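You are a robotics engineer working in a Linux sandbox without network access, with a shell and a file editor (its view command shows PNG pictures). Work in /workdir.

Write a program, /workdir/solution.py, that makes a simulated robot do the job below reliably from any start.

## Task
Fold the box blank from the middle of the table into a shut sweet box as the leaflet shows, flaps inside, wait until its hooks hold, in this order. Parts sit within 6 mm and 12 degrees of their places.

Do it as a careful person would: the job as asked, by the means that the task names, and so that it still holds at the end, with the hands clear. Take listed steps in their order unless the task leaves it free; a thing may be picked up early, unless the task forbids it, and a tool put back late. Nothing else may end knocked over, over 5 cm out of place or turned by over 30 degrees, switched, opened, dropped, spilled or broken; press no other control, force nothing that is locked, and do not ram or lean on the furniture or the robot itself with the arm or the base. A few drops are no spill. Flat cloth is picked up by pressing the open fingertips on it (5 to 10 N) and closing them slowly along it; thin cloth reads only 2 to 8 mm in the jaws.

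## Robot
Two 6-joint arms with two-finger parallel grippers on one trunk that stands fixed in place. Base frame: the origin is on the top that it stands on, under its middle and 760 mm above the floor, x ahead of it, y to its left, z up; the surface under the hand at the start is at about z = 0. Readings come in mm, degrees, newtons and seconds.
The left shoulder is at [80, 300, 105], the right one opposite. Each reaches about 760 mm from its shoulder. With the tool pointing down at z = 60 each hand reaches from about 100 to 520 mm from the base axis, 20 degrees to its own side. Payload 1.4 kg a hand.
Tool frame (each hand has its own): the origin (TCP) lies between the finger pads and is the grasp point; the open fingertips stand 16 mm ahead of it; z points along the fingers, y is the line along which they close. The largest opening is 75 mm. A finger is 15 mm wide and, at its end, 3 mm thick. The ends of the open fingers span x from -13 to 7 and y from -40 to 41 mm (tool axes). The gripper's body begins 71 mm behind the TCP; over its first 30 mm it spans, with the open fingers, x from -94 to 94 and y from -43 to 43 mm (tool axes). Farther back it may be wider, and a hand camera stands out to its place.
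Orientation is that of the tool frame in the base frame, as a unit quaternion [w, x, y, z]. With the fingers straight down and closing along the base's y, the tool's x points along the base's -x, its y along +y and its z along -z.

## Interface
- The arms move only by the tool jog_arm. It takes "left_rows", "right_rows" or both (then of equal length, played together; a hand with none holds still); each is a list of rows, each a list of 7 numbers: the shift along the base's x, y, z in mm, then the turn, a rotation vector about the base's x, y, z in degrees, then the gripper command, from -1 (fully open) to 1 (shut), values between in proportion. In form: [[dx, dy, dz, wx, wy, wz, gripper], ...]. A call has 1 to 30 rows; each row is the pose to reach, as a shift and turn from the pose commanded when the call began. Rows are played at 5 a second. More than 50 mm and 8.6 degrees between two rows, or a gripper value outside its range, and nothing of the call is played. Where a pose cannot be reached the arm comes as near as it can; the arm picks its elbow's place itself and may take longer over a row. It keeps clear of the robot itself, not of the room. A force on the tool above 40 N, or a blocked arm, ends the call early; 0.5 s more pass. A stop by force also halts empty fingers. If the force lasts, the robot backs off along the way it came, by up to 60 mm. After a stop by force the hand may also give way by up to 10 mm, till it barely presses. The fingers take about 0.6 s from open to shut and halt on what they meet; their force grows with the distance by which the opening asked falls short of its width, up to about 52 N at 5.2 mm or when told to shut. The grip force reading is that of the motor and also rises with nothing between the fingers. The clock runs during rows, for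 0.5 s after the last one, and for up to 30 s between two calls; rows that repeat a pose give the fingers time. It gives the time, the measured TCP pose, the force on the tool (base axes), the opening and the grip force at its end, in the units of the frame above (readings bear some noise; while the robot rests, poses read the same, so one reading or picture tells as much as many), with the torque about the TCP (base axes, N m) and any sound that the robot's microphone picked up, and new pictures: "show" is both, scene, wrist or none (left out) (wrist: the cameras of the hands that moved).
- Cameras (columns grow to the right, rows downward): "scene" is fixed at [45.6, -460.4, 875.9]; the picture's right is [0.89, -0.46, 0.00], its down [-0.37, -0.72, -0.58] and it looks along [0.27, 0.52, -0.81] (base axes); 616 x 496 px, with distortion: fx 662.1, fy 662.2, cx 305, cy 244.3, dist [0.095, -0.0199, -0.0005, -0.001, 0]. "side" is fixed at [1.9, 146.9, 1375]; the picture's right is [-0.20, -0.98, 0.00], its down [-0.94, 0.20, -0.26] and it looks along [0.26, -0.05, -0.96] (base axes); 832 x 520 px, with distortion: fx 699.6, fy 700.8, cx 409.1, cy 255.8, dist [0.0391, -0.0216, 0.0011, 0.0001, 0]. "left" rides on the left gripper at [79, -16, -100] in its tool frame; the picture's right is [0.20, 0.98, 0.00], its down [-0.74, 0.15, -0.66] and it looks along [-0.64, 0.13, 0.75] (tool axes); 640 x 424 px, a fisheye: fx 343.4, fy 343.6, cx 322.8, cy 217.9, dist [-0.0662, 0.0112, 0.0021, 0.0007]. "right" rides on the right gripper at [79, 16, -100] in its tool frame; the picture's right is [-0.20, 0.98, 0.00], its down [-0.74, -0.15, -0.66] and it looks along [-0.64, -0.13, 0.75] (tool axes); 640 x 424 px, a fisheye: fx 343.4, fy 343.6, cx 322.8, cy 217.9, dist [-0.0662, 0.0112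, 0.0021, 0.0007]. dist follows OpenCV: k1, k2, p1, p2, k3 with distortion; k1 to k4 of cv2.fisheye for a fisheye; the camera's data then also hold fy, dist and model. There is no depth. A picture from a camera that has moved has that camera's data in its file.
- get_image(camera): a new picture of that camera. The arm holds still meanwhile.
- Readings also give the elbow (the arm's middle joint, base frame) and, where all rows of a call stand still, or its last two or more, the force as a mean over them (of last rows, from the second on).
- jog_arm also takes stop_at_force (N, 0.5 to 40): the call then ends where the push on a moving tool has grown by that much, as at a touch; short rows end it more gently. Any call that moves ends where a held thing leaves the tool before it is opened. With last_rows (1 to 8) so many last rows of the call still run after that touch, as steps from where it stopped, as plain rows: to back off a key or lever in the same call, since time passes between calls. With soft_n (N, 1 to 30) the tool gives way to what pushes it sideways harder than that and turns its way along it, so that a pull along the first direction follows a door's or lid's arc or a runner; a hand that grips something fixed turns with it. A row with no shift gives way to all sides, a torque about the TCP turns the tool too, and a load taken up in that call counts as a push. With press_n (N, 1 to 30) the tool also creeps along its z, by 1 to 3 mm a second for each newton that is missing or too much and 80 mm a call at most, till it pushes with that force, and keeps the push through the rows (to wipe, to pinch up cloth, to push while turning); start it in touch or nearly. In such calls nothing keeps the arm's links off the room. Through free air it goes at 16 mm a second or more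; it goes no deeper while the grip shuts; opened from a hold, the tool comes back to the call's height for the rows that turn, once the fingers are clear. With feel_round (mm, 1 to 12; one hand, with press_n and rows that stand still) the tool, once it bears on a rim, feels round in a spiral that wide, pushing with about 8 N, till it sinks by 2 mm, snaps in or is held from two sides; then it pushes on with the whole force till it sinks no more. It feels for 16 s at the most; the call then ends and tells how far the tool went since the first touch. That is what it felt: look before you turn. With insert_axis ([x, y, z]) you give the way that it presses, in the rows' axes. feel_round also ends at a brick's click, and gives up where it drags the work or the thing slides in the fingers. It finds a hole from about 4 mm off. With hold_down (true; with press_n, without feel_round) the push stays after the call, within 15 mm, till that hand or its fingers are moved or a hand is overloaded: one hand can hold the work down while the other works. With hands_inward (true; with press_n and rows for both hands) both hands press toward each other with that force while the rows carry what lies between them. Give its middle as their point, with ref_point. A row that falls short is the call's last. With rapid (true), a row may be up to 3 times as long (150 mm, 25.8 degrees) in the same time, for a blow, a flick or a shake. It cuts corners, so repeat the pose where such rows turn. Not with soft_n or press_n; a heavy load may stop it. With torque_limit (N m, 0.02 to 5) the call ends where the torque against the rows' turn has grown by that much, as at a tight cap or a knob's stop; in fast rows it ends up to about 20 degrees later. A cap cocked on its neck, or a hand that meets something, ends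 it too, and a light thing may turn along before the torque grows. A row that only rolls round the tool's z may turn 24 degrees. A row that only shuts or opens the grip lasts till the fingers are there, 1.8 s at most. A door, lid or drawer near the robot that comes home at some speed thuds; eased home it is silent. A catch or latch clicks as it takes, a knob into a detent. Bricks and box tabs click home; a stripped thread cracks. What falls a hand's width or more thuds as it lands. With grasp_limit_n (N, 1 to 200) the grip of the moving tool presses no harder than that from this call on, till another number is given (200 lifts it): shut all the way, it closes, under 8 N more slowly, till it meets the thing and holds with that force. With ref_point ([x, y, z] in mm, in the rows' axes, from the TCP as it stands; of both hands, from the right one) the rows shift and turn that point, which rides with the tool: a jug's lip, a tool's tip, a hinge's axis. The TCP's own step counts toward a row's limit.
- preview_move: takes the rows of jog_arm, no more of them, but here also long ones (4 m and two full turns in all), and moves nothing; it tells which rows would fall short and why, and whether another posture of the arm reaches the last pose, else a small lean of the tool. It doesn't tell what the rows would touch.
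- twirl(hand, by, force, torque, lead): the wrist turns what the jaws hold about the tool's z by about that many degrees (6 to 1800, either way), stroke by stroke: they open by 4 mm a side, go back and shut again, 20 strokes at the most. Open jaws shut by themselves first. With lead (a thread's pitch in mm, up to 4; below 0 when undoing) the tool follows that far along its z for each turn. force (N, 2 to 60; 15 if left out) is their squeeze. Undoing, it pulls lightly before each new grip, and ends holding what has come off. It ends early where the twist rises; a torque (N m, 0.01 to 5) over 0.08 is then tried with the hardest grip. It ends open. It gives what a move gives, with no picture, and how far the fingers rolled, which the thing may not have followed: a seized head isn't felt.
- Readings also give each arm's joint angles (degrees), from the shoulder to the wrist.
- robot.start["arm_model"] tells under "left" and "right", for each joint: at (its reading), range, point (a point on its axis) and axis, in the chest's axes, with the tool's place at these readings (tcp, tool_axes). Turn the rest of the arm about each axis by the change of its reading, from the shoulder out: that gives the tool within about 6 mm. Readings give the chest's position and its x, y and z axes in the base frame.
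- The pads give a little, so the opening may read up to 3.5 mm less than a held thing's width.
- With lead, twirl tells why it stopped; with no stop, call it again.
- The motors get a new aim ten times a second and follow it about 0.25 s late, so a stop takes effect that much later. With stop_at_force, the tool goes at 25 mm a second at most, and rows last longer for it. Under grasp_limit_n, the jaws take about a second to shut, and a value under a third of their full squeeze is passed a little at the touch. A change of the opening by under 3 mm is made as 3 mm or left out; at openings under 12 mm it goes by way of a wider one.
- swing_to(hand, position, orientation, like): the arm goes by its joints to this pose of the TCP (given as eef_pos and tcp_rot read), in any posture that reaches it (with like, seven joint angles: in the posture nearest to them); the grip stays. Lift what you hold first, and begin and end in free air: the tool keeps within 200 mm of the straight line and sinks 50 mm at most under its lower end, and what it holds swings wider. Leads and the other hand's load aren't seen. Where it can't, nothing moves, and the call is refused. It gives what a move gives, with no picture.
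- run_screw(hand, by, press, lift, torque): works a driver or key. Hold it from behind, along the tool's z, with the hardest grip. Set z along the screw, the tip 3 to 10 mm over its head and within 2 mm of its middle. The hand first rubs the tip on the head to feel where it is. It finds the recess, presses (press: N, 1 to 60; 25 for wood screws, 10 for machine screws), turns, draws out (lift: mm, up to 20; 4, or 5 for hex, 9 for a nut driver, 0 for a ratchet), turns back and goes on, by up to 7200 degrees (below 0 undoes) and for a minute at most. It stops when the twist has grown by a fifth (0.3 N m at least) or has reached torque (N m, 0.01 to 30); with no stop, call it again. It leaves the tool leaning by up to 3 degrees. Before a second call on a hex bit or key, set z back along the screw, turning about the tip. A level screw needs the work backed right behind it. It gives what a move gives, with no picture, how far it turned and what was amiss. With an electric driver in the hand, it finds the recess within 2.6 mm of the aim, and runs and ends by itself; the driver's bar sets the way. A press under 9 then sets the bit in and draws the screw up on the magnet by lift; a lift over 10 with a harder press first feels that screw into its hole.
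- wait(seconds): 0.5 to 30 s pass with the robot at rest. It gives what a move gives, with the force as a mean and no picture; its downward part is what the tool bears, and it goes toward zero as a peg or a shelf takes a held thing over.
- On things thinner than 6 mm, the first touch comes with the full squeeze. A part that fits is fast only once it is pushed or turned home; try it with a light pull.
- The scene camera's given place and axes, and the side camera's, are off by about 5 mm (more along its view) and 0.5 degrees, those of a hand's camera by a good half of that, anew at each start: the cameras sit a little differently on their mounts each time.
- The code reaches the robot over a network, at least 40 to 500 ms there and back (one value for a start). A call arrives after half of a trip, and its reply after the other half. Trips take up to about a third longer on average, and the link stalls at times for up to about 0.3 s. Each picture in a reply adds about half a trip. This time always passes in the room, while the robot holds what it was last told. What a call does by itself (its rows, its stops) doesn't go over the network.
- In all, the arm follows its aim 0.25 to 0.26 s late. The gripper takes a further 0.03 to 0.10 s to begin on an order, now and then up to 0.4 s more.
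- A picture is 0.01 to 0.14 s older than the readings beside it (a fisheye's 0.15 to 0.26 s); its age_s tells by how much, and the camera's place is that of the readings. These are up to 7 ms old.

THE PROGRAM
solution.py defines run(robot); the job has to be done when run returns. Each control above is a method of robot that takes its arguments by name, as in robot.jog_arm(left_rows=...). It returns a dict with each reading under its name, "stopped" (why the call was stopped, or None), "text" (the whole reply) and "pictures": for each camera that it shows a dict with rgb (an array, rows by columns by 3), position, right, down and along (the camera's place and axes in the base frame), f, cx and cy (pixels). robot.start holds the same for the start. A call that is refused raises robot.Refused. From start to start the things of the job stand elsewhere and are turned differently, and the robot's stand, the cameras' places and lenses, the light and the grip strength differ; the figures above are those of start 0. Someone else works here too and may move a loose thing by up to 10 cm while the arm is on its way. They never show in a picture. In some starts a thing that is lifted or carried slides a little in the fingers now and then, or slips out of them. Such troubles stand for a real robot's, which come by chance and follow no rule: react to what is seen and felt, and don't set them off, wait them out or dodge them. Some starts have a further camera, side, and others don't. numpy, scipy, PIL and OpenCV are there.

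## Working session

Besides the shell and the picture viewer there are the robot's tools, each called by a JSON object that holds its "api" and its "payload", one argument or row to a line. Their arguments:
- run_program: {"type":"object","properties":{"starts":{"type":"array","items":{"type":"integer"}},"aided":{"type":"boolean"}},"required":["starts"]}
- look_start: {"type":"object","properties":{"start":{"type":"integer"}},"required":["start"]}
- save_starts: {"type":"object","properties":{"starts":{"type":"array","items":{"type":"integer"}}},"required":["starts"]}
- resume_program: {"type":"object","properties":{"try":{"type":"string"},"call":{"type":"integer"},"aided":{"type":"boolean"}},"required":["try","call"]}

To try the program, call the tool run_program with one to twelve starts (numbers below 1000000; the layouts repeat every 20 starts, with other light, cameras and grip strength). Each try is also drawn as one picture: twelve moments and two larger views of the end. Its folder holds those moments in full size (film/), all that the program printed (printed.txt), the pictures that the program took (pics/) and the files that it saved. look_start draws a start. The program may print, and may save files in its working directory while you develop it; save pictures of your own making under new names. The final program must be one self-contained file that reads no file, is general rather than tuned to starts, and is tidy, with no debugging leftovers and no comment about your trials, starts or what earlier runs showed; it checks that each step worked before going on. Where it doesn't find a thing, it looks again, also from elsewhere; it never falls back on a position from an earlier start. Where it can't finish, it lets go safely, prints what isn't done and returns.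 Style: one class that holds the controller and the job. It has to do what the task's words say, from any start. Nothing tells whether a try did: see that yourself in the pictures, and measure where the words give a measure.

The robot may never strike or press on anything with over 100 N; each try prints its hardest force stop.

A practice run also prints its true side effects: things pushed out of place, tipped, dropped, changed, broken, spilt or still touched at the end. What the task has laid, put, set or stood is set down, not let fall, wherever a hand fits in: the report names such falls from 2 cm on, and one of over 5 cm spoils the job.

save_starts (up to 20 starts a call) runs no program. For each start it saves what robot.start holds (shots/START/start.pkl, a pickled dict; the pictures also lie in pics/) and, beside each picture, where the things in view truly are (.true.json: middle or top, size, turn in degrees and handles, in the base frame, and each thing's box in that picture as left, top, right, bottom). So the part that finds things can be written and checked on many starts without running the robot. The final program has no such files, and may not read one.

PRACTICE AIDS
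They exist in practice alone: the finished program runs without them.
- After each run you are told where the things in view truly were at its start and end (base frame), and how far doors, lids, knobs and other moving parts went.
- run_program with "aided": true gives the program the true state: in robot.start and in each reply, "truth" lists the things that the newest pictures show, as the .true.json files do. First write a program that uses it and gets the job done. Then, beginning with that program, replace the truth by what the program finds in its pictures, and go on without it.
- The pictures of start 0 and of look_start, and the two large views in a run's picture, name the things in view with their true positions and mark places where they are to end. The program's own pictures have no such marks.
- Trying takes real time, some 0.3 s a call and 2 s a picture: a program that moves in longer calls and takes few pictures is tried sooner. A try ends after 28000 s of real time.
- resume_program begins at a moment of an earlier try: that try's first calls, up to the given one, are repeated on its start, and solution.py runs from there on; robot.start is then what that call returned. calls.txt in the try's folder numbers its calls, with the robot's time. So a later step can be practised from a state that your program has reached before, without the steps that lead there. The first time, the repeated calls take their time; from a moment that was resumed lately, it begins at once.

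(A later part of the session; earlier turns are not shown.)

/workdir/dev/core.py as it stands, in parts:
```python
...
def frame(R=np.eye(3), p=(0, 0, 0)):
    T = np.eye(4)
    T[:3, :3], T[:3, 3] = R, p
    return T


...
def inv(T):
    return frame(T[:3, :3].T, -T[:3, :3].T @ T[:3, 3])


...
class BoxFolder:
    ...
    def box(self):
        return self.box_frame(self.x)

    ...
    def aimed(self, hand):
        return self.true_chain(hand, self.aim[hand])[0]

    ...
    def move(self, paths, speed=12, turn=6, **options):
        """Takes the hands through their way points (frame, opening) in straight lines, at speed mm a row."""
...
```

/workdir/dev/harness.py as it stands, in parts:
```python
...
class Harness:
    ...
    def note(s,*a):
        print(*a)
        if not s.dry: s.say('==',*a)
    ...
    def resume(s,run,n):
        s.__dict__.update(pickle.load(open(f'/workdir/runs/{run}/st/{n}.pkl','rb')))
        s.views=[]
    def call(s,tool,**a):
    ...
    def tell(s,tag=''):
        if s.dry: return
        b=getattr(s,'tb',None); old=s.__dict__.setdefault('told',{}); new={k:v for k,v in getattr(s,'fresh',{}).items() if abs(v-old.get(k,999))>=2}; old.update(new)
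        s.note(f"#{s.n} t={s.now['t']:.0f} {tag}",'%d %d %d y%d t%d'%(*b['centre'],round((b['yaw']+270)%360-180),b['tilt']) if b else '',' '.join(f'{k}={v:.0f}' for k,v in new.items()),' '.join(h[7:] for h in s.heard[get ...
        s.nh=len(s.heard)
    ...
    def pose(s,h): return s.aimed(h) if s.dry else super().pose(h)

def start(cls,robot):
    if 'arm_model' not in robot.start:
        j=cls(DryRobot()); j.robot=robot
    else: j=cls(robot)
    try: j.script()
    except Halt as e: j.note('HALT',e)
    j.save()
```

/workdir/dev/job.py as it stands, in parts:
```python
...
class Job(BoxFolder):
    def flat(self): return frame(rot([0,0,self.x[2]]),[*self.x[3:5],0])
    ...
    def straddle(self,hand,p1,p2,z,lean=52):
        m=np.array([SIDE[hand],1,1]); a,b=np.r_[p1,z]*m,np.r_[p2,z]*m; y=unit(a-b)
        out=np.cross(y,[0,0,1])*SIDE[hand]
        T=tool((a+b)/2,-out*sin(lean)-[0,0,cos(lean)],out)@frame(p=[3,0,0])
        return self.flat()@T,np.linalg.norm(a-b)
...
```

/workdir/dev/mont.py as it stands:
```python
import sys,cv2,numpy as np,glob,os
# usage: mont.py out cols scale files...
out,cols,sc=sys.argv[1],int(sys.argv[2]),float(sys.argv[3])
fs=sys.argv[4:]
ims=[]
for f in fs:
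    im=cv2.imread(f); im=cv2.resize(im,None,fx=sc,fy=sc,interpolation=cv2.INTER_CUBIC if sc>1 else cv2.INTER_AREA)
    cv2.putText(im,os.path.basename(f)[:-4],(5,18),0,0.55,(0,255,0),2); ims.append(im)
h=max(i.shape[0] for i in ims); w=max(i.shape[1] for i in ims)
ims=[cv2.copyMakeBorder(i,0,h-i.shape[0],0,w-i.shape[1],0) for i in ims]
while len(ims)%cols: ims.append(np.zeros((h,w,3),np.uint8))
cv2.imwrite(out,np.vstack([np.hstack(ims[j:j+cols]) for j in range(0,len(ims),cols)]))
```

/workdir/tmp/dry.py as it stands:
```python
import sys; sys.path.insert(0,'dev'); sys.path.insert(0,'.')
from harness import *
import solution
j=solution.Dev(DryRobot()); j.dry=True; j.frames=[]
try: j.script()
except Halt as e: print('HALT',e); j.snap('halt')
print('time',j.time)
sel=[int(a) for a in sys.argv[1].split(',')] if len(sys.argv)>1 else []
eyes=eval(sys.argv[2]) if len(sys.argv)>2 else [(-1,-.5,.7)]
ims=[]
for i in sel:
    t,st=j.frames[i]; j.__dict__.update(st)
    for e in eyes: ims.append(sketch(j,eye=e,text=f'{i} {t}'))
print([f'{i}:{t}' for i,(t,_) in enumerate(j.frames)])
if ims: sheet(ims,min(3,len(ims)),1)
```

```bash
cd /workdir; grep -v "^==" runs/023_start0/full.txt | sed -n 5,200p | cut -c1-250 | awk '/^#(7[6-9]|8[0-9]|9[0-9]|10[0-9]|11[01]) /{p=1} /^#112 /{p=0} p' | grep -v heard | sed 's/cornerR=[0-9]* //;s/cornerL=[0-9]* //' | head -70; ls runs/023_start0/ov
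```

```text
#76 look ('left',) share 0.66 pose [ -0.4  -0.1 -87.4 266.    0.4   1. ] true [274.0, -1.0, 1.0] front=50(53)? back=91(91) lid=-7(-6) tuck=28(30) endR=34(38) fhookR=5(2)? bhookR=3(1)? sideR=22(26) cornerR=17(16) endL=87(89) fhookL=20(17) bhookL=59(58
#77 t=151.6 back_hook:141 | l at [-112.3   44.7   15.2] err [-0.7  0.   1.4] [ 0.3  0.  -0. ] F [0.1 0.4 1.2] w 0.0
      T: [274.0, -1.0, 1.0] sideR=26 bhookL=58 endL=89 bhookR=1 sideL=29 endR=38 fhookL=17 back=91 lid=-6 fhookR=2 tuck=30 front=53
#78 t=154.6 back_hook:142 | l at [-89.5  35.8  10. ] err [-3.3 -0.2 -3.6] [0.1 1.2 0.5] F [-4.5  1.8 -0.5] w 0.0
      T: [275.0, -3.0, 1.0] bhookL=90 sideR=27 endL=90 bhookR=1 sideL=29 endR=38 fhookL=17 back=91 lid=-5 fhookR=2 tuck=30 front=53
#79 t=156.9 back_hook:143 | l at [-134.5   36.    54.7] err [ 0.1 -0.   0.8] [-0.2  0.2 -0.1] F [ 1.9 -0.1 -2.1] w 0.0
      T: [274.0, -2.0, 1.0] sideR=27 sideL=29 bhookL=89 endL=90 bhookR=1 endR=38 fhookL=17 lid=-5 fhookR=2 tuck=30 back=91 front=53
#81 look ('left',) share 0.59 pose [ -0.3   0.2 -86.5 266.5   1.    1.3] true [274.0, -2.0, 1.0] front=50(53)? back=91(90) lid=-7(-5) tuck=28(29) endR=34(38) fhookR=5(2)? bhookR=3(1)? sideR=22(27) cornerR=17(16) endL=88(90) fhookL=20(17) bhookL=90(89
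#82 t=161.2 let_go:55 | r at [143.1  33.3 123.2] err [ 0.8  0.2 -0.2] [ 0.1 -0.1 -0. ] F [-1.5  0.6 -3. ] w 74.9
      T: [274.0, -1.0, 1.0] sideL=29 sideR=27 bhookL=89 endL=90 fhookL=17 bhookR=2 endR=38 fhookR=2 back=90 lid=-5 tuck=29 front=53
#85 look ('left', 'right') share 0.63 pose [ -0.2   0.  -86.1 268.9   1.4   1.2] true [274.0, -1.0, 1.0] front=51(53) back=90(90) lid=-6(-5) tuck=28(29) endR=33(38) fhookR=5(2)? bhookR=1(2) sideR=24(27) cornerR=16(16) endL=88(90) fhookL=20(17) bhookL
#87 t=169.8 front_hook:129 | l at [-155.   -35.3   67.2] err [-0.8  0.3  0.4] [-0.3  0.   0.1] F [-0.5  4.1  1.7] w 66.0
      T: [274.0, -1.0, 1.0] sideR=27 fhookL=17 endL=90 sideL=29 bhookL=89 bhookR=2 endR=38 fhookR=2 lid=-5 tuck=29 front=53 back=90
#88 t=172.3 take:36 | r at [ 67.2 -83.3  84.6] err [0.2 0.1 0. ] [-0.1  0.3  0.3] F [-0.9  1.8 -2.2] w 74.9
      T: [274.0, -1.0, 1.0] fhookR=2 fhookL=17 endL=90 sideL=29 front=53 bhookL=89 endR=38 sideR=27 bhookR=2 lid=-5 back=90 tuck=29
#90 look ('right',) share 0.68 pose [ -0.1  -0.  -86.  270.    1.6   1.2] true [274.0, -1.0, 1.0] front=52(53) back=91(90) lid=-7(-5) tuck=28(29) endR=33(38) fhookR=1(2) bhookR=2(2) sideR=25(27) cornerR=17(16) endL=88(90) fhookL=20(17) bhookL=89(89) 
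#91 t=176.7 take:38 | r at [ 36.6 -67.3  21.4] err [ 1.5 -0.2 -1. ] [-0.2 -0.1  0. ] F [ 1.  -1.   1.2] w 24.2
      T: [274.0, -1.0, 1.0] front=53 fhookR=2 fhookL=17 endR=38 endL=90 sideL=29 bhookL=89 back=90 bhookR=2 sideR=27 lid=-5 tuck=29
#92 t=178.3 take:39 | r at [ 35.7 -66.5  22.7] err [0.6 0.7 0.3] [-0.1 -0.1 -0. ] F [ 1.5 -1.6 -0. ] w 0.3
      T: [275.0, 0.0, 1.0] front=59 fhookR=2 fhookL=17 endR=38 endL=90 sideL=29 bhookL=89 back=89 bhookR=2 sideR=27 lid=-6 tuck=29
#93 t=180.3 swing:44 | r at [ 35.2 -52.5  26.6] err [0.2 1.5 0.7] [ 0.7  0.3 -0.1] F [ 0.4 -3.   1.3] w 0.3
      T: [276.0, 0.0, 1.0] front=89 fhookR=2 fhookL=16 endR=38 endL=90 sideL=29 bhookL=89 back=89 bhookR=2 sideR=26 lid=-6 tuck=29
#95 look ('left',) share 0.60 pose [ -0.1   0.4 -86.2 270.4   1.8   1.4] true [276.0, 0.0, 1.0] front=89(89) back=91(90) lid=-7(-6) tuck=28(29) endR=33(38) fhookR=1(2) bhookR=2(2) sideR=25(26) cornerR=17(16) endL=88(90) fhookL=20(16) bhookL=89(89) si
#96 t=183.8 front_hook:132 | l at [-146.3  -35.2   18.7] err [-0.   0.5  1.4] [ 0.4 -0.2  0.3] F [-1.7  0.3  2.4] w 66.0
      T: [276.0, 0.0, 1.0] front=89 fhookL=16 fhookR=2 endL=90 endR=38 bhookL=89 back=90 bhookR=2 sideL=28 sideR=26 lid=-6 tuck=29
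#97 t=186.8 front_hook:133 | l at [-101.5  -36.9   30.5] err [-1.3 -1.1 -0.7] [-0.3  0.2  0.1] F [-0.7  1.4 -0.8] w 66.0
      T: [276.0, 0.0, 1.0] fhookL=16 endL=90 front=89 fhookR=2 bhookL=89 endR=38 sideL=28 back=90 bhookR=2 sideR=26 lid=-6 tuck=29
#98 t=189.8 front_hook:134 | l at [-95.3 -17.7  26.4] err [-5.1 -0.8 -3.9] [-0.7  1.2  0.6] F [-2.   2.4  0.6] w 21.3
      T: [277.0, 0.0, 1.0] fhookL=90 endL=90 front=89 bhookL=89 fhookR=2 endR=38 sideL=28 back=90 bhookR=2 sideR=26 lid=-6 tuck=29
#99 t=192.8 front_hook:135 | l at [-146.8  -25.3   56.2] err [-0.1  0.1 -0.2] [ 0.  -0.2  0.1] F [ 1.7 -2.7 -0.9] w 40.3
      T: [277.0, 0.0, 1.0] front=89 fhookR=2 fhookL=46 endL=90 endR=38 bhookL=89 sideL=28 back=90 bhookR=2 sideR=26 lid=-6 tuck=29
#101 look ('left',) share 0.59 pose [ -0.3   0.6 -86.7 271.6   2.6   1.4] true [277.0, 0.0, 1.0] front=89(89) back=91(90) lid=-7(-6) tuck=28(29) endR=33(38) fhookR=1(2) bhookR=2(2) sideR=25(26) cornerR=17(15) endL=88(90) fhookL=90(46) bhookL=89(89) s
#102 t=197.2 let_go:55 | r at [ 69.2 -55.2  91. ] err [ 0.5  0.7 -0.7] [ 0.2 -0.2  0. ] F [ 0.6 -3.2 -1.9] w 74.9
      T: [286.0, -1.0, 1.0] fhookL=46 endL=90 fhookR=2 bhookL=89 sideL=28 front=56 endR=38 sideR=26 lid=-6 bhookR=2 tuck=28 back=90
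#103 t=198.8 front_hook:129 | r at [155.4 -37.   65. ] err [ 0.8 -0.6 -0.2] [-0.3 -0.4 -0.1] F [-1.8 -3.3 -1.9] w 66.0
      T: [286.0, -1.0, 1.0] fhookL=46 fhookR=2 endL=90 endR=38 bhookL=89 sideL=28 sideR=26 bhookR=2 front=56 back=90 lid=-6 tuck=28
#104 t=201.3 take:36 | l at [-67.6 -56.7  91.3] err [-1.2 -0.9 -1. ] [-0.2  0.1 -0.2] F [-1.7 -0.5 -1.6] w 74.9
      T: [286.0, -1.0, 1.0] fhookL=46 fhookR=2 endR=38 endL=90 sideL=28 front=56 sideR=26 bhookL=89 bhookR=2 lid=-6 tuck=28 back=90
#106 look ('left',) share 0.46 pose [ -0.2   1.2 -86.  273.1   2.3   1.7] true [286.0, -1.0, 1.0] front=89(56) back=91(90) lid=-7(-6) tuck=28(28) endR=33(38) fhookR=1(2) bhookR=2(2) sideR=25(26) cornerR=17(15) endL=89(90) fhookL=89(46) bhookL=89(89) 
#107 t=205.1 take:38 | l at [-35.2 -54.8  25.1] err [-0.3  0.1  0.7] [ 0.4 -0.2 -0.2] F [-1.4  0.7  0.6] w 23.7
      T: [286.0, -1.0, 1.0] fhookL=45 front=49 endL=90 fhookR=2 endR=38 bhookL=89 sideR=26 back=90 bhookR=2 sideL=28 lid=-6 tuck=28
#108 t=206.7 take:39 | l at [-35.4 -54.3  24.6] err [-0.5  0.6  0.1] [ 0.2 -0.  -0.2] F [-1.1 -1.7 -0.4] w 0.0
      T: [286.0, -1.0, 1.0] fhookL=45 front=48 endL=90 fhookR=2 endR=38 bhookL=89 sideR=26 back=90 bhookR=2 sideL=28 lid=-6 tuck=28
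#109 t=207.7 swing:44 | l at [-35.3 -53.4  24.5] err [-0.3  1.2  0. ] [ 0.4 -0.2 -0.1] F [-1.4 -1.8  0.2] w 0.0
      T: [286.0, -1.0, 1.0] fhookL=45 front=48 endL=90 fhookR=2 endR=38 bhookL=89 sideR=26 back=90 bhookR=2 sideL=28 lid=-6 tuck=28
#111 look ('right',) share 0.03 pose [ -1.1   0.  -86.4 274.5   2.4   1.3] true [286.0, -1.0, 1.0] front=90(48) back=91(90) lid=-7(-6) tuck=28(28) endR=34(38) fhookR=3(2) bhookR=2(2) sideR=25(26) cornerR=17(15) endL=89(90) fhookL=89(45) bhookL=89(89)
076_left.jpg
081_left.jpg
085_left.jpg
085_right.jpg
086_scene.jpg
090_right.jpg
095_left.jpg
101_left.jpg
106_left.jpg
111_right.jpg
117_right.jpg
120_right.jpg
125_right.jpg
```

```bash
cd /workdir; python dev/mont.py tmp/m.png 3 0.8 runs/023_start0/ov/{076_left,085_left,085_right,090_right,095_left,101_left}.jpg; cat dev/viz.py | head -60
```

```text
import sys,json,pickle,glob
from core import *
np.set_printoptions(suppress=True,linewidth=220,precision=1)
TRUE={'front wall':'front','back wall':'back','far end wall':'endR','near end wall':'endL','far front hook tab':'fhookR','near front hook tab':'fhookL','far back hook tab':'bhookR','near back hook tab':'bhookL','lid':'lid','tuck flap':'tuck','far lid side flap':'sideR','near lid side flap':'sideL','far lid corner tab':'cornerR','near lid corner tab':'cornerL'}
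A0=np.array([dict(floor=0,front=51.5,back=-1.4,endR=23.9,endL=37.8,fhookR=10,fhookL=20,bhookR=24,bhookL=61.9,lid=1,tuck=34,sideR=33.9,sideL=31.9,cornerR=16,cornerL=41.9)[n] for n in PANELS])
def load(f):
    c=json.load(open(f[:-4]+'.json')); c['rgb']=cv2.imread(f)[...,::-1].copy(); return c
def overlay(v,k=1,text=''):
    im=cv2.resize(v['cam']['rgb'][...,::-1],None,fx=k,fy=k,interpolation=cv2.INTER_CUBIC); m=v.get('edges')
    im[cv2.resize(cv2.morphologyEx(v['free'],cv2.MORPH_GRADIENT,np.ones((2,2))),(im.shape[1],im.shape[0]),interpolation=0)>0]=(255,128,0)
    if m:
      for p,d,w,u in zip(m['p'],m['offset'],m['weight'],m['outline']|m['inner']):
        cv2.circle(im,tuple(((p+.5)*k).astype(int)),1,(0,255,0) if w>0 and abs(d)<2 else (0,0,255) if u else (255,255,0),-1)
    cv2.putText(im,text,(5,im.shape[0]-8),0,0.6,(0,255,255),2)
    return im
def sheet(ims,cols,sc,out='/workdir/tmp/m.png'):
    ims=[cv2.resize(i,None,fx=sc,fy=sc,interpolation=cv2.INTER_AREA) for i in ims]
    h=max(i.shape[0] for i in ims); w=max(i.shape[1] for i in ims)
    ims=[cv2.copyMakeBorder(i,0,h-i.shape[0],0,w-i.shape[1],0) for i in ims]
    while len(ims)%cols: ims.append(np.zeros((h,w,3),np.uint8))
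    cv2.imwrite(out,np.vstack([np.hstack(ims[j:j+cols]) for j in range(0,len(ims),cols)]))
class Fake:
    def __init__(s,n): s.start=pickle.load(open(f'/workdir/shots/{n}/start.pkl','rb'))
```

View /workdir/tmp/m.png

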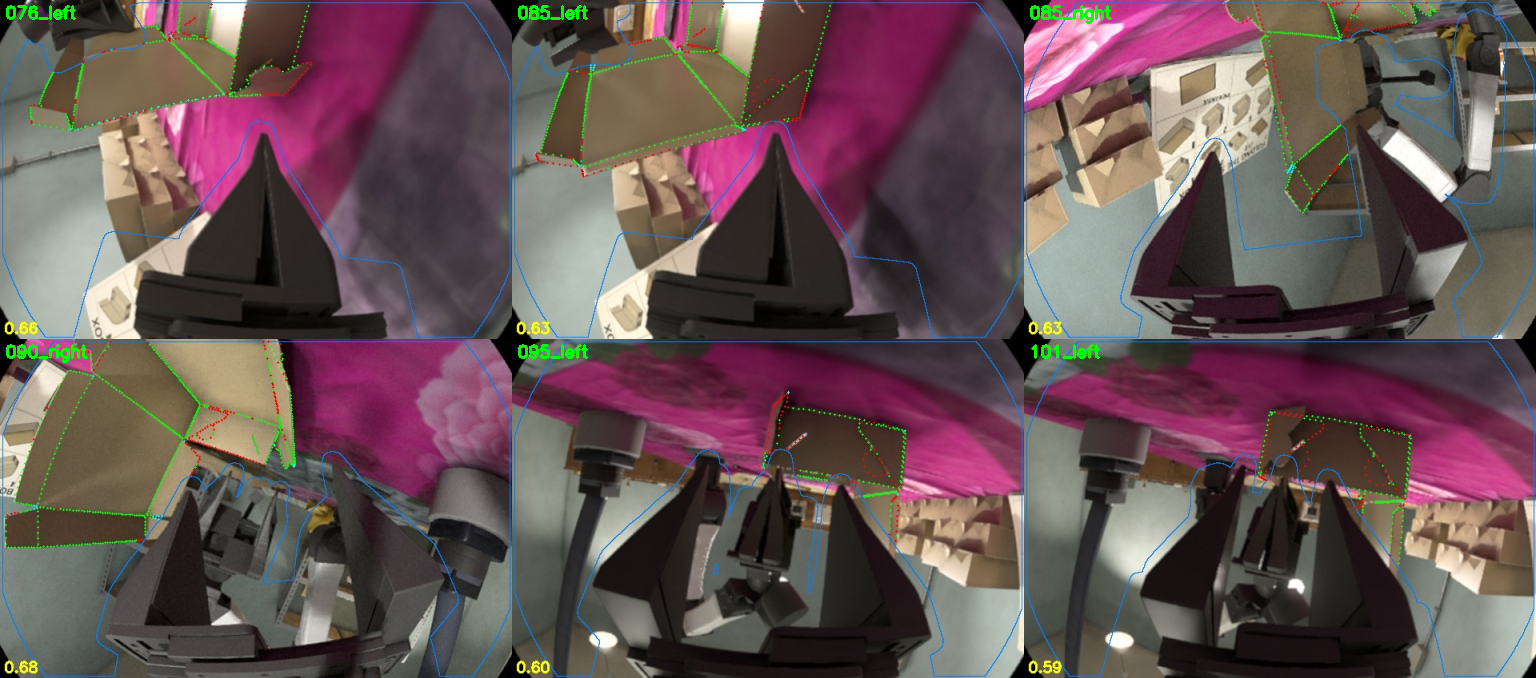

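```bash
cd /workdir; cat > solution.py <<'E'
import sys; sys.path.insert(0,'/workdir/dev')
from harness import *
from job import *
class Dev(Harness,Job):
    def script(s):
        s.resume('023_start0',98); h='left'; S=lambda *a,**k:s.straddle(h,*a,**k)
        T=s.aimed(h),s.width[h]
        for wait in (0.5,1,2,4,8):
            s.call('wait',seconds=wait); s.tell(f'waited {wait}')
            s.move({h:[S([100,-6],[104,-27],34)]},speed=8,hold=2); s.tell('off')
            if not s.dry and s.tr['fhookL']>85: break
            s.move({h:[T]},speed=4); s.tell('on')
def run(robot): start(Dev,robot)
E
python tmp/dry.py | head -3
```

```text
  script:10 l rows 4 margin 24 l.cam/PILE=-30 l.stalk/PILE=-19 r.f/front=-0 l.rack/cornerL=0 l.f/endL=2 r.rack/front=4 l.f/fhookL=7 l.rack/sideL=9
  script:12 l rows 4 margin 22 l.cam/PILE=-22 l.stalk/PILE=-13 l.f/endL=-0 r.f/front=-0 l.rack/cornerL=2 l.f/fhookL=4 r.rack/front=4 l.rack/sideL=11
  script:10 l rows 4 margin 24 l.cam/PILE=-30 l.stalk/PILE=-19 r.f/front=-0 l.rack/cornerL=0 l.f/endL=2 r.rack/front=4 l.f/fhookL=7 l.rack/sideL=9
```

```bash
cd /workdir; grep -v "^==" runs/012_start0/full.txt | tail -24 | cut -c1-260; tail -22 runs/012_start0/calls.txt
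```

```text
#65 t=119.4 script:7 | r at [155.1 -31.5  64.6] err [ 0.4  1.  -0.6] [-0.  -0.2 -0.1] F [0.8 2.3 0.7] w 71.8
      T: [285.0, -4.0, 1.0] front=89 fhookL=2 fhookR=2 endL=44 endR=43 bhookR=23 bhookL=60 back=0 sideR=33 lid=-0 sideL=31 cornerR=16 cornerL=41
#67 look ('right',) share 0.53 pose [ -0.5  -0.1 -88.8 279.7  -0.8   1.4] true [285.0, -4.0, 1.0] front=90(89) back=-1(0) lid=1(-0) tuck=28 endR=43(43) fhookR=4(2) bhookR=22(23) sideR=32(32) cornerR=17(16) endL=42(44) fhookL=5(2)? bhookL=60(60) sideL=28(31) co
#68 t=123.0 script:8 | r at [147.7 -32.7  15.9] err [ 1.3 -0.1 -0.1] [ 0.1 -0.2  0. ] F [ 0.  -0.6  2.2] w 71.8
      T: [285.0, -4.0, 1.0] front=89 fhookR=2 endR=43 fhookL=2 endL=44 bhookR=23 bhookL=60 back=0 sideR=32 lid=-0 sideL=30 cornerR=16 cornerL=41
    > heard: thud
#69 t=126.0 script:9 | r at [ 98.8 -33.   30.9] err [ 0.2 -0.5  0.5] [-0.1 -0.1  0. ] F [ 1.9 -2.9  0.2] w 71.8
      T: [285.0, -4.0, 1.0] fhookR=2 endR=97 front=89 fhookL=2 endL=44 bhookR=23 bhookL=60 back=0 sideR=32 lid=-0 sideL=30 cornerR=16 cornerL=41 tuck=32
#71 t=127.8 script:11 | r at [ 97.2 -26.5  29.5] err [ 0.1 -0.5  0.1] [-0.2 -0.1  0. ] F [-0.6 -4.1  0. ] w 58.8
      T: [285.0, -4.0, 1.0] fhookR=7 endR=99 front=89 fhookL=2 endL=44 bhookR=23 bhookL=60 back=0 sideR=32 lid=-0 sideL=30 cornerR=16 tuck=32 cornerL=41
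#72 t=129.0 script:11 | r at [ 96.5 -23.3  29.4] err [ 1.  -2.3 -0. ] [-0.6 -0.3  0.1] F [0.3 0.5 0.1] w 49.1
      T: [285.0, -4.0, 1.0] fhookR=33 endR=97 front=89 fhookL=2 endL=44 bhookR=23 bhookL=60 back=0 sideR=32 lid=-0 sideL=30 cornerR=16 tuck=32 cornerL=41
#73 t=130.2 script:11 | r at [ 94.4 -17.9  28.6] err [ 0.8 -1.9 -0.8] [-0.6 -0.2 -0. ] F [ 2.2  3.1 -0.3] w 38.2
      T: [286.0, -3.0, 1.0] fhookR=74 endR=96 front=89 fhookL=2 endL=44 bhookR=23 bhookL=60 back=0 sideR=32 lid=-0 sideL=30 cornerR=16 tuck=32 cornerL=41
    > heard: thud
#74 t=131.4 script:11 | r at [ 92.  -11.7  29.4] err [ 0.9 -0.5 -0. ] [-0.3 -0.1  0.2] F [1.5 3.4 0.1] w 27.6
      T: [286.0, -3.0, 1.0] endR=95 fhookR=91 front=89 fhookL=2 endL=44 bhookR=23 bhookL=60 back=0 sideR=32 lid=-0 sideL=30 cornerR=16 tuck=32 cornerL=41
    > heard: thud
#75 t=132.6 script:11 | r at [ 93.5 -10.9  25.8] err [ 4.4 -0.9 -3.7] [-0.5 -1.6 -0.3] F [2.8 1.5 0.3] w 24.4
      T: [286.0, -3.0, 1.0] endR=90 fhookR=90 front=89 fhookL=2 endL=44 bhookR=23 bhookL=59 back=0 sideR=32 lid=-0 sideL=30 cornerR=16 tuck=31 cornerL=41
57 106.9 s get_image
58 109.6 s jog_arm
59 111.2 s jog_arm
60 113.2 s jog_arm
61 114.4 s wait
62 114.7 s get_image
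63 115.4 s get_image
64 115.8 s get_image
65 119.4 s jog_arm
66 120.7 s wait
67 120.9 s get_image
68 123.0 s jog_arm
69 126.0 s jog_arm
70 126.3 s get_image
71 127.8 s jog_arm
72 129.0 s jog_arm
73 130.2 s jog_arm
74 131.4 s jog_arm
75 132.6 s jog_arm
76 132.9 s get_image
77 133.3 s get_image
78 139.2 s wait
```

{"api": "resume_program", "payload": {
  "try": "runs/023_start0",
  "call": 98,
  "aided": true
}}

```text
start 0: the program ran to its end; ended at 227 s after 15 calls; force stops 0; side effects: blank front is still touched; blank front hook b is still touched; picture: runs/024_start0/film.png
truly, at the start (base frame, mm): box blank middle [290.0, -10.0, 1.0], turned -81.0 degrees; far front hook tab middle [426.0, 342.0, 26.0], turned to 20.0 degrees (shut 90.0, open 0.0); far lid corner tab middle [359.0, 224.0, 14.0], turned to 16.0 degrees (shut 90.0, open 0.0); far front hook tab middle [355.0, 400.0, 12.0], turned to -0.0 degrees (shut 90.0, open 0.0); far end wall middle [478.0, 396.0, 25.0], turned to 22.0 degrees (shut 90.0, open 0.0); front wall middle [342.0, 408.0, 20.0], turned to 13.0 degrees (shut 90.0, open 0.0); near lid corner tab middle [343.0, 399.0, 3.0], turned to 0.0 degrees (shut 90.0, open 0.0); near lid corner tab middle [334.0, 395.0, 2.0], turned to 0.0 degrees (shut 90.0, open 0.0); near lid corner tab middle [337.0, 410.0, 4.0], turned to 0.0 degrees (shut 90.0, open 0.0); mobile phone middle [311.0, -378.0, 5.0], turned -93.0 degrees; far lid side flap middle [367.0, 161.0, 11.0], turned to 33.9 degrees (shut 90.0, open 0.0); near lid corner tab middle [300.0, 392.0, 1.0], turned to 0.0 degrees (shut 90.0, open 0.0); tuck flap middle [256.0, 210.0, 9.0], turned to 34.0 degrees (shut 90.0, open 0.0); box blank middle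 [392.0, 468.0, 16.0], turned -130.0 degrees; near lid side flap middle [603.0, -261.0, 139.0], turned to 88.7 degrees (shut 90.0, open 0.0); front wall middle [322.0, 462.0, 14.0], turned to -0.0 degrees (shut 90.0, open 0.0)
truly, at the end (base frame, mm): box blank middle [277.0, -1.0, 1.0], turned -178.0 degrees; near front hook tab middle [237.0, 88.0, 24.0], turned to 90.3 degrees (shut 90.0, open 0.0); near end wall middle [274.0, 88.0, 25.0], turned to 89.9 degrees (shut 90.0, open 0.0); front wall middle [223.0, -3.0, 26.0], turned to 89.1 degrees (shut 90.0, open 0.0); far front hook tab middle [227.0, -111.0, 23.0], turned to 1.4 degrees (shut 90.0, open 0.0); near back hook tab middle [310.0, 91.0, 24.0], turned to 89.0 degrees (shut 90.0, open 0.0); far end wall middle [281.0, -109.0, 16.0], turned to 37.8 degrees (shut 90.0, open 0.0); near lid side flap middle [325.0, 104.0, 105.0], turned to 27.0 degrees (shut 90.0, open 0.0); back wall middle [331.0, 1.0, 26.0], turned to 89.5 degrees (shut 90.0, open 0.0); far back hook tab middle [335.0, -107.0, 23.0], turned to 1.9 degrees (shut 90.0, open 0.0); far lid side flap middle [334.0, -102.0, 105.0], turned to 25.0 degrees (shut 90.0, open 0.0); lid middle [337.0, 1.0, 103.0], turned to -5.6 degrees (shut 90.0, open 0.0); near lid corner tab middle [322.0, 100.0, 168.0], turned to 40.0 degrees (shut 90.0, open 0.0); far lid corner tab middle [336.0, -102.0, 170.0], turned to 15.2 degrees (shut 90.0, open 0.0); tuck flap middle [337.0, 1.0, 170.0], turned to 27.1 degrees (shut 90.0, open 0.0); near lid corner tab middle [300.0, 392.0, 1.0], turned to 0.0 degrees (shut 90.0, open 0.0)
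truly, parts that move: far front hook tab turns from 90 (shut) to 0 (open) degrees: 20 at the start, 20 to 20 on the way, 20 at the end; far lid corner tab turns from 90 (shut) to 0 (open) degrees: 16 at the start, 15.2 to 16 on the way, 15.2 at the end; far front hook tab turns from 90 (shut) to 0 (open) degrees: -0 at the start, -0 to -0 on the way, -0 at the end; far end wall turns from 90 (shut) to 0 (open) degrees: 22 at the start, 22 to 38 on the way, 37.8 at the end; front wall turns from 90 (shut) to 0 (open) degrees: 13 at the start, 13 to 13 on the way, 13 at the end; near lid corner tab turns from 90 (shut) to 0 (open) degrees: 0 at the start, 0 to 0 on the way, 0 at the end; near lid corner tab turns from 90 (shut) to 0 (open) degrees: 0 at the start, 0 to 0 on the way, 0 at the end; near lid corner tab turns from 90 (shut) to 0 (open) degrees: 0 at the start, 0 to 0 on the way, 0 at the end
#99 t=191 waited 0.5 277 -1 1 y-88 t0  
#100 t=193 off 277 0 1 y-88 t0 fhookL=65 
#101 t=195 on 277 -1 1 y-88 t0 fhookL=90 
#102 t=196 waited 1 277 -1 1 y-88 t0  
#103 t=198 off 277 -1 1 y-88 t0 fhookL=65 
#104 t=200 on 277 -1 1 y-88 t0 fhookL=90 
#105 t=203 waited 2 277 -1 1 y-88 t0  
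#106 t=205 off 277 -1 1 y-88 t0 fhookL=64 
#107 t=206 on 277 -1 1 y-88 t0 fhookL=90 
#108 t=211 waited 4 277 -1 1 y-88 t0 sideL=28 
#109 t=213 off 277 -1 1 y-88 t0 fhookL=65 
#110 t=215 on 277 -1 1 y-88 t0 fhookL=90 
#111 t=224 waited 8 277 -1 1 y-88 t0  
#112 t=226 off 277 -1 1 y-88 t0 fhookL=66 
#113 t=227 on 277 -1 1 y-88 t0 fhookL=90
```

```bash
cd /workdir; cat > solution.py <<'E'
import sys; sys.path.insert(0,'/workdir/dev')
from harness import *
from job import *
class Dev(Harness,Job):
    def show(s,tag):
        if not s.dry: s.note(s.n,tag,*[f'{k}={s.tr[k]:.1f}' for k in('front','fhookL','endL','back')],(inv(s.box)@s.pose('left'))[:3,3],np.array(s.now['left_force'])@s.box[:3,:3],s.heard[-1:] if len(s.heard)>s.nh else ''); s.nh=len(s.heard)
    def script(s):
        s.resume('023_start0',98); h='left'; S=lambda *a,**k:s.straddle(h,*a,**k)
        T,w=s.aimed(h),s.width[h]; R=s.aimed('right'); B=s.flat()[:3,:3]
        for dv,du in ((4,0),(8,0),(-3,0),(0,5),(0,10)):
            s.move({'right':[(frame(p=B@[-du,dv,0])@R,0)],h:[(frame(p=B@[du,0,0])@T,w)]},speed=4,hold=3); s.show(f'on {dv} {du}')
            s.move({'right':[(R,0)],h:[S([100,-6],[104,-27],34)]},speed=8,hold=2); s.show('off')
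            if not s.dry and s.tr['fhookL']>85: break
def run(robot): start(Dev,robot)
E
python tmp/dry.py | head -3
```

```text
  script:11 rl rows 2 margin 22 r.f/front=-4 l.f/endL=-0 l.f/fhookL=4 r.rack/front=4 l.rack/cornerL=6
  script:12 rl rows 4 margin 24 l.cam/PILE=-30 l.stalk/PILE=-19 r.f/front=-3 l.rack/cornerL=0 l.f/endL=2 r.rack/front=4 l.f/fhookL=7 l.rack/sideL=9
  script:11 rl rows 4 margin 22 l.cam/PILE=-22 l.stalk/PILE=-13 r.f/front=-4 l.f/endL=-0 l.rack/cornerL=2 l.f/fhookL=4 r.rack/front=4 l.rack/sideL=11
```

{"api": "resume_program", "payload": {
  "try": "runs/023_start0",
  "call": 98,
  "aided": true
}}

```text
start 0: the program ran to its end; ended at 202 s after 6 calls; force stops 0; side effects: blank front is still touched; picture: runs/025_start0/film.png
truly, at the start (base frame, mm): box blank middle [290.0, -10.0, 1.0], turned -81.0 degrees; far front hook tab middle [426.0, 342.0, 26.0], turned to 20.0 degrees (shut 90.0, open 0.0); far lid corner tab middle [359.0, 224.0, 14.0], turned to 16.0 degrees (shut 90.0, open 0.0); far front hook tab middle [355.0, 400.0, 12.0], turned to -0.0 degrees (shut 90.0, open 0.0); far end wall middle [478.0, 396.0, 25.0], turned to 22.0 degrees (shut 90.0, open 0.0); front wall middle [342.0, 408.0, 20.0], turned to 13.0 degrees (shut 90.0, open 0.0); near lid corner tab middle [343.0, 399.0, 3.0], turned to 0.0 degrees (shut 90.0, open 0.0); near lid corner tab middle [334.0, 395.0, 2.0], turned to 0.0 degrees (shut 90.0, open 0.0); near lid corner tab middle [337.0, 410.0, 4.0], turned to 0.0 degrees (shut 90.0, open 0.0); mobile phone middle [311.0, -378.0, 5.0], turned -93.0 degrees; far lid side flap middle [367.0, 161.0, 11.0], turned to 33.9 degrees (shut 90.0, open 0.0); near lid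 corner tab middle [300.0, 392.0, 1.0], turned to 0.0 degrees (shut 90.0, open 0.0); tuck flap middle [256.0, 210.0, 9.0], turned to 34.0 degrees (shut 90.0, open 0.0); box blank middle [392.0, 468.0, 16.0], turned -130.0 degrees; near lid side flap middle [603.0, -261.0, 139.0], turned to 88.7 degrees (shut 90.0, open 0.0); front wall middle [322.0, 462.0, 14.0], turned to -0.0 degrees (shut 90.0, open 0.0)
truly, at the end (base frame, mm): box blank middle [274.0, 0.0, 1.0], turned -177.0 degrees; near end wall middle [270.0, 89.0, 25.0], turned to 89.7 degrees (shut 90.0, open 0.0); near front hook tab middle [233.0, 89.0, 24.0], turned to 88.9 degrees (shut 90.0, open 0.0); front wall middle [220.0, -3.0, 26.0], turned to 89.3 degrees (shut 90.0, open 0.0); near back hook tab middle [307.0, 92.0, 24.0], turned to 88.9 degrees (shut 90.0, open 0.0); far front hook tab middle [225.0, -110.0, 23.0], turned to 0.9 degrees (shut 90.0, open 0.0); far end wall middle [279.0, -108.0, 16.0], turned to 37.8 degrees (shut 90.0, open 0.0); near lid side flap middle [321.0, 105.0, 105.0], turned to 27.9 degrees (shut 90.0, open 0.0); back wall middle [328.0, 2.0, 26.0], turned to 89.5 degrees (shut 90.0, open 0.0); far back hook tab middle [333.0, -106.0, 23.0], turned to 1.9 degrees (shut 90.0, open 0.0); far lid side flap middle [331.0, -101.0, 105.0], turned to 25.8 degrees (shut 90.0, open 0.0); lid middle [334.0, 2.0, 103.0], turned to -5.7 degrees (shut 90.0, open 0.0); near lid corner tab middle [318.0, 101.0, 167.0], turned to 40.3 degrees (shut 90.0, open 0.0); far lid corner tab middle [334.0, -101.0, 170.0], turned to 15.4 degrees (shut 90.0, open 0.0); tuck flap middle [334.0, 2.0, 170.0], turned to 28.2 degrees (shut 90.0, open 0.0); near lid corner tab middle [300.0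, 392.0, 1.0], turned to 0.0 degrees (shut 90.0, open 0.0)
truly, parts that move: far front hook tab turns from 90 (shut) to 0 (open) degrees: 20 at the start, 20 to 20 on the way, 20 at the end; far lid corner tab turns from 90 (shut) to 0 (open) degrees: 16 at the start, 15.4 to 16 on the way, 15.4 at the end; far front hook tab turns from 90 (shut) to 0 (open) degrees: -0 at the start, -0 to -0 on the way, -0 at the end; far end wall turns from 90 (shut) to 0 (open) degrees: 22 at the start, 22 to 37.9 on the way, 37.8 at the end; front wall turns from 90 (shut) to 0 (open) degrees: 13 at the start, 13 to 13 on the way, 13 at the end; near lid corner tab turns from 90 (shut) to 0 (open) degrees: 0 at the start, 0 to 0 on the way, 0 at the end; near lid corner tab turns from 90 (shut) to 0 (open) degrees: 0 at the start, 0 to 0 on the way, 0 at the end; near lid corner tab turns from 90 (shut) to 0 (open) degrees: 0 at the start, 0 to 0 on the way, 0 at the end
99 on 4 0 front=89.9 fhookL=90.3 endL=89.9 back=89.6 [-95.1 -17.4  26.6] [-1.3  2.6  0.5] 
100 off front=89.4 fhookL=65.8 endL=89.6 back=89.5 [-104.5  -15.7   30.4] [ 0.6 -2.2 -0.3] 
101 on 8 0 front=90.7 fhookL=90.3 endL=89.9 back=89.5 [-95.3 -17.3  27. ] [-2.8  2.6  0.3] ['heard: thud']
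102 off front=89.2 fhookL=66.8 endL=89.7 back=89.5 [-104.3  -16.8   29.8] [ 0.9 -3.2  0.3] 
103 on -3 0 front=89.1 fhookL=90.3 endL=90.0 back=89.5 [-94.7 -17.8  27.5] [-1.7  1.7  0.5] ['heard: thud']
104 off front=89.3 fhookL=88.9 endL=89.7 back=89.5 [-103.8  -15.9   30.8] [ 0.  -4.1 -0. ]
```

```bash
cd /workdir; sed -i 's/((4,0),(8,0),(-3,0),(0,5),(0,10))/((0,1.5),(0,3),(0,5),(0,8),(0,12),(-1.5,0),(-3,0))/' solution.py; python tmp/dry.py | head -1; grep -B1 "^#78 " runs/023_start0/full.txt | cut -c1-100
```

```text
  script:11 rl rows 1 margin 22 l.f/endL=-0 r.f/front=-0 l.f/fhookL=4 r.rack/front=4 l.rack/cornerL=6
    > heard: thud
#78 t=154.6 back_hook:142 | l at [-89.5  35.8  10. ] err [-3.3 -0.2 -3.6] [0.1 1.2 0.5] F [-4.5  1.8
```

{"api": "resume_program", "payload": {
  "try": "runs/023_start0",
  "call": 98,
  "aided": true
}}

```text
start 0: the program ran to its end; ended at 194 s after 2 calls; force stops 0; side effects: blank front is still touched; picture: runs/026_start0/film.png
truly, at the start (base frame, mm): box blank middle [290.0, -10.0, 1.0], turned -81.0 degrees; far front hook tab middle [426.0, 342.0, 26.0], turned to 20.0 degrees (shut 90.0, open 0.0); far lid corner tab middle [359.0, 224.0, 14.0], turned to 16.0 degrees (shut 90.0, open 0.0); far front hook tab middle [355.0, 400.0, 12.0], turned to -0.0 degrees (shut 90.0, open 0.0); far end wall middle [478.0, 396.0, 25.0], turned to 22.0 degrees (shut 90.0, open 0.0); front wall middle [342.0, 408.0, 20.0], turned to 13.0 degrees (shut 90.0, open 0.0); near lid corner tab middle [343.0, 399.0, 3.0], turned to 0.0 degrees (shut 90.0, open 0.0); near lid corner tab middle [334.0, 395.0, 2.0], turned to 0.0 degrees (shut 90.0, open 0.0); near lid corner tab middle [337.0, 410.0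, 4.0], turned to 0.0 degrees (shut 90.0, open 0.0); mobile phone middle [311.0, -378.0, 5.0], turned -93.0 degrees; far lid side flap middle [367.0, 161.0, 11.0], turned to 33.9 degrees (shut 90.0, open 0.0); near lid corner tab middle [300.0, 392.0, 1.0], turned to 0.0 degrees (shut 90.0, open 0.0); tuck flap middle [256.0, 210.0, 9.0], turned to 34.0 degrees (shut 90.0, open 0.0); box blank middle [392.0, 468.0, 16.0], turned -130.0 degrees; near lid side flap middle [603.0, -261.0, 139.0], turned to 88.7 degrees (shut 90.0, open 0.0); front wall middle [322.0, 462.0, 14.0], turned to -0.0 degrees (shut 90.0, open 0.0)
truly, at the end (base frame, mm): box blank middle [277.0, -1.0, 1.0], turned -178.0 degrees; near end wall middle [273.0, 88.0, 25.0], turned to 89.7 degrees (shut 90.0, open 0.0); near front hook tab middle [236.0, 89.0, 24.0], turned to 88.9 degrees (shut 90.0, open 0.0); front wall middle [222.0, -3.0, 26.0], turned to 89.2 degrees (shut 90.0, open 0.0); near back hook tab middle [310.0, 92.0, 24.0], turned to 88.8 degrees (shut 90.0, open 0.0); far front hook tab middle [227.0, -111.0, 23.0], turned to 1.5 degrees (shut 90.0, open 0.0); far end wall middle [281.0, -109.0, 16.0], turned to 37.9 degrees (shut 90.0, open 0.0); near lid side flap middle [324.0, 104.0, 105.0], turned to 28.2 degrees (shut 90.0, open 0.0); back wall middle [331.0, 2.0, 26.0], turned to 89.5 degrees (shut 90.0, open 0.0); far back hook tab middle [335.0, -106.0, 23.0], turned to 1.8 degrees (shut 90.0, open 0.0); far lid side flap middle [333.0, -102.0, 105.0], turned to 26.1 degrees (shut 90.0, open 0.0); lid middle [337.0, 2.0, 103.0], turned to -5.7 degrees (shut 90.0, open 0.0); near lid corner tab middle [321.0, 101.0, 167.0], turned to 40.5 degrees (shut 90.0, open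 0.0); far lid corner tab middle [336.0, -102.0, 170.0], turned to 15.4 degrees (shut 90.0, open 0.0); tuck flap middle [337.0, 2.0, 170.0], turned to 28.6 degrees (shut 90.0, open 0.0); near lid corner tab middle [300.0, 392.0, 1.0], turned to 0.0 degrees (shut 90.0, open 0.0)
truly, parts that move: far front hook tab turns from 90 (shut) to 0 (open) degrees: 20 at the start, 20 to 20 on the way, 20 at the end; far lid corner tab turns from 90 (shut) to 0 (open) degrees: 16 at the start, 15.4 to 16 on the way, 15.4 at the end; far front hook tab turns from 90 (shut) to 0 (open) degrees: -0 at the start, -0 to -0 on the way, -0 at the end; far end wall turns from 90 (shut) to 0 (open) degrees: 22 at the start, 22 to 37.9 on the way, 37.9 at the end; front wall turns from 90 (shut) to 0 (open) degrees: 13 at the start, 13 to 13 on the way, 13 at the end; near lid corner tab turns from 90 (shut) to 0 (open) degrees: 0 at the start, 0 to 0 on the way, 0 at the end; near lid corner tab turns from 90 (shut) to 0 (open) degrees: 0 at the start, 0 to 0 on the way, 0 at the end; near lid corner tab turns from 90 (shut) to 0 (open) degrees: 0 at the start, 0 to 0 on the way, 0 at the end
99 on 0 1.5 front=89.1 fhookL=90.3 endL=90.0 back=89.6 [-94.7 -17.8  26.1] [-3.4  0.9  0.4] 
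100 off front=89.2 fhookL=88.9 endL=89.7 back=89.5 [-104.2  -15.8   31.2] [ 0.6 -2.2 -0.3]
```

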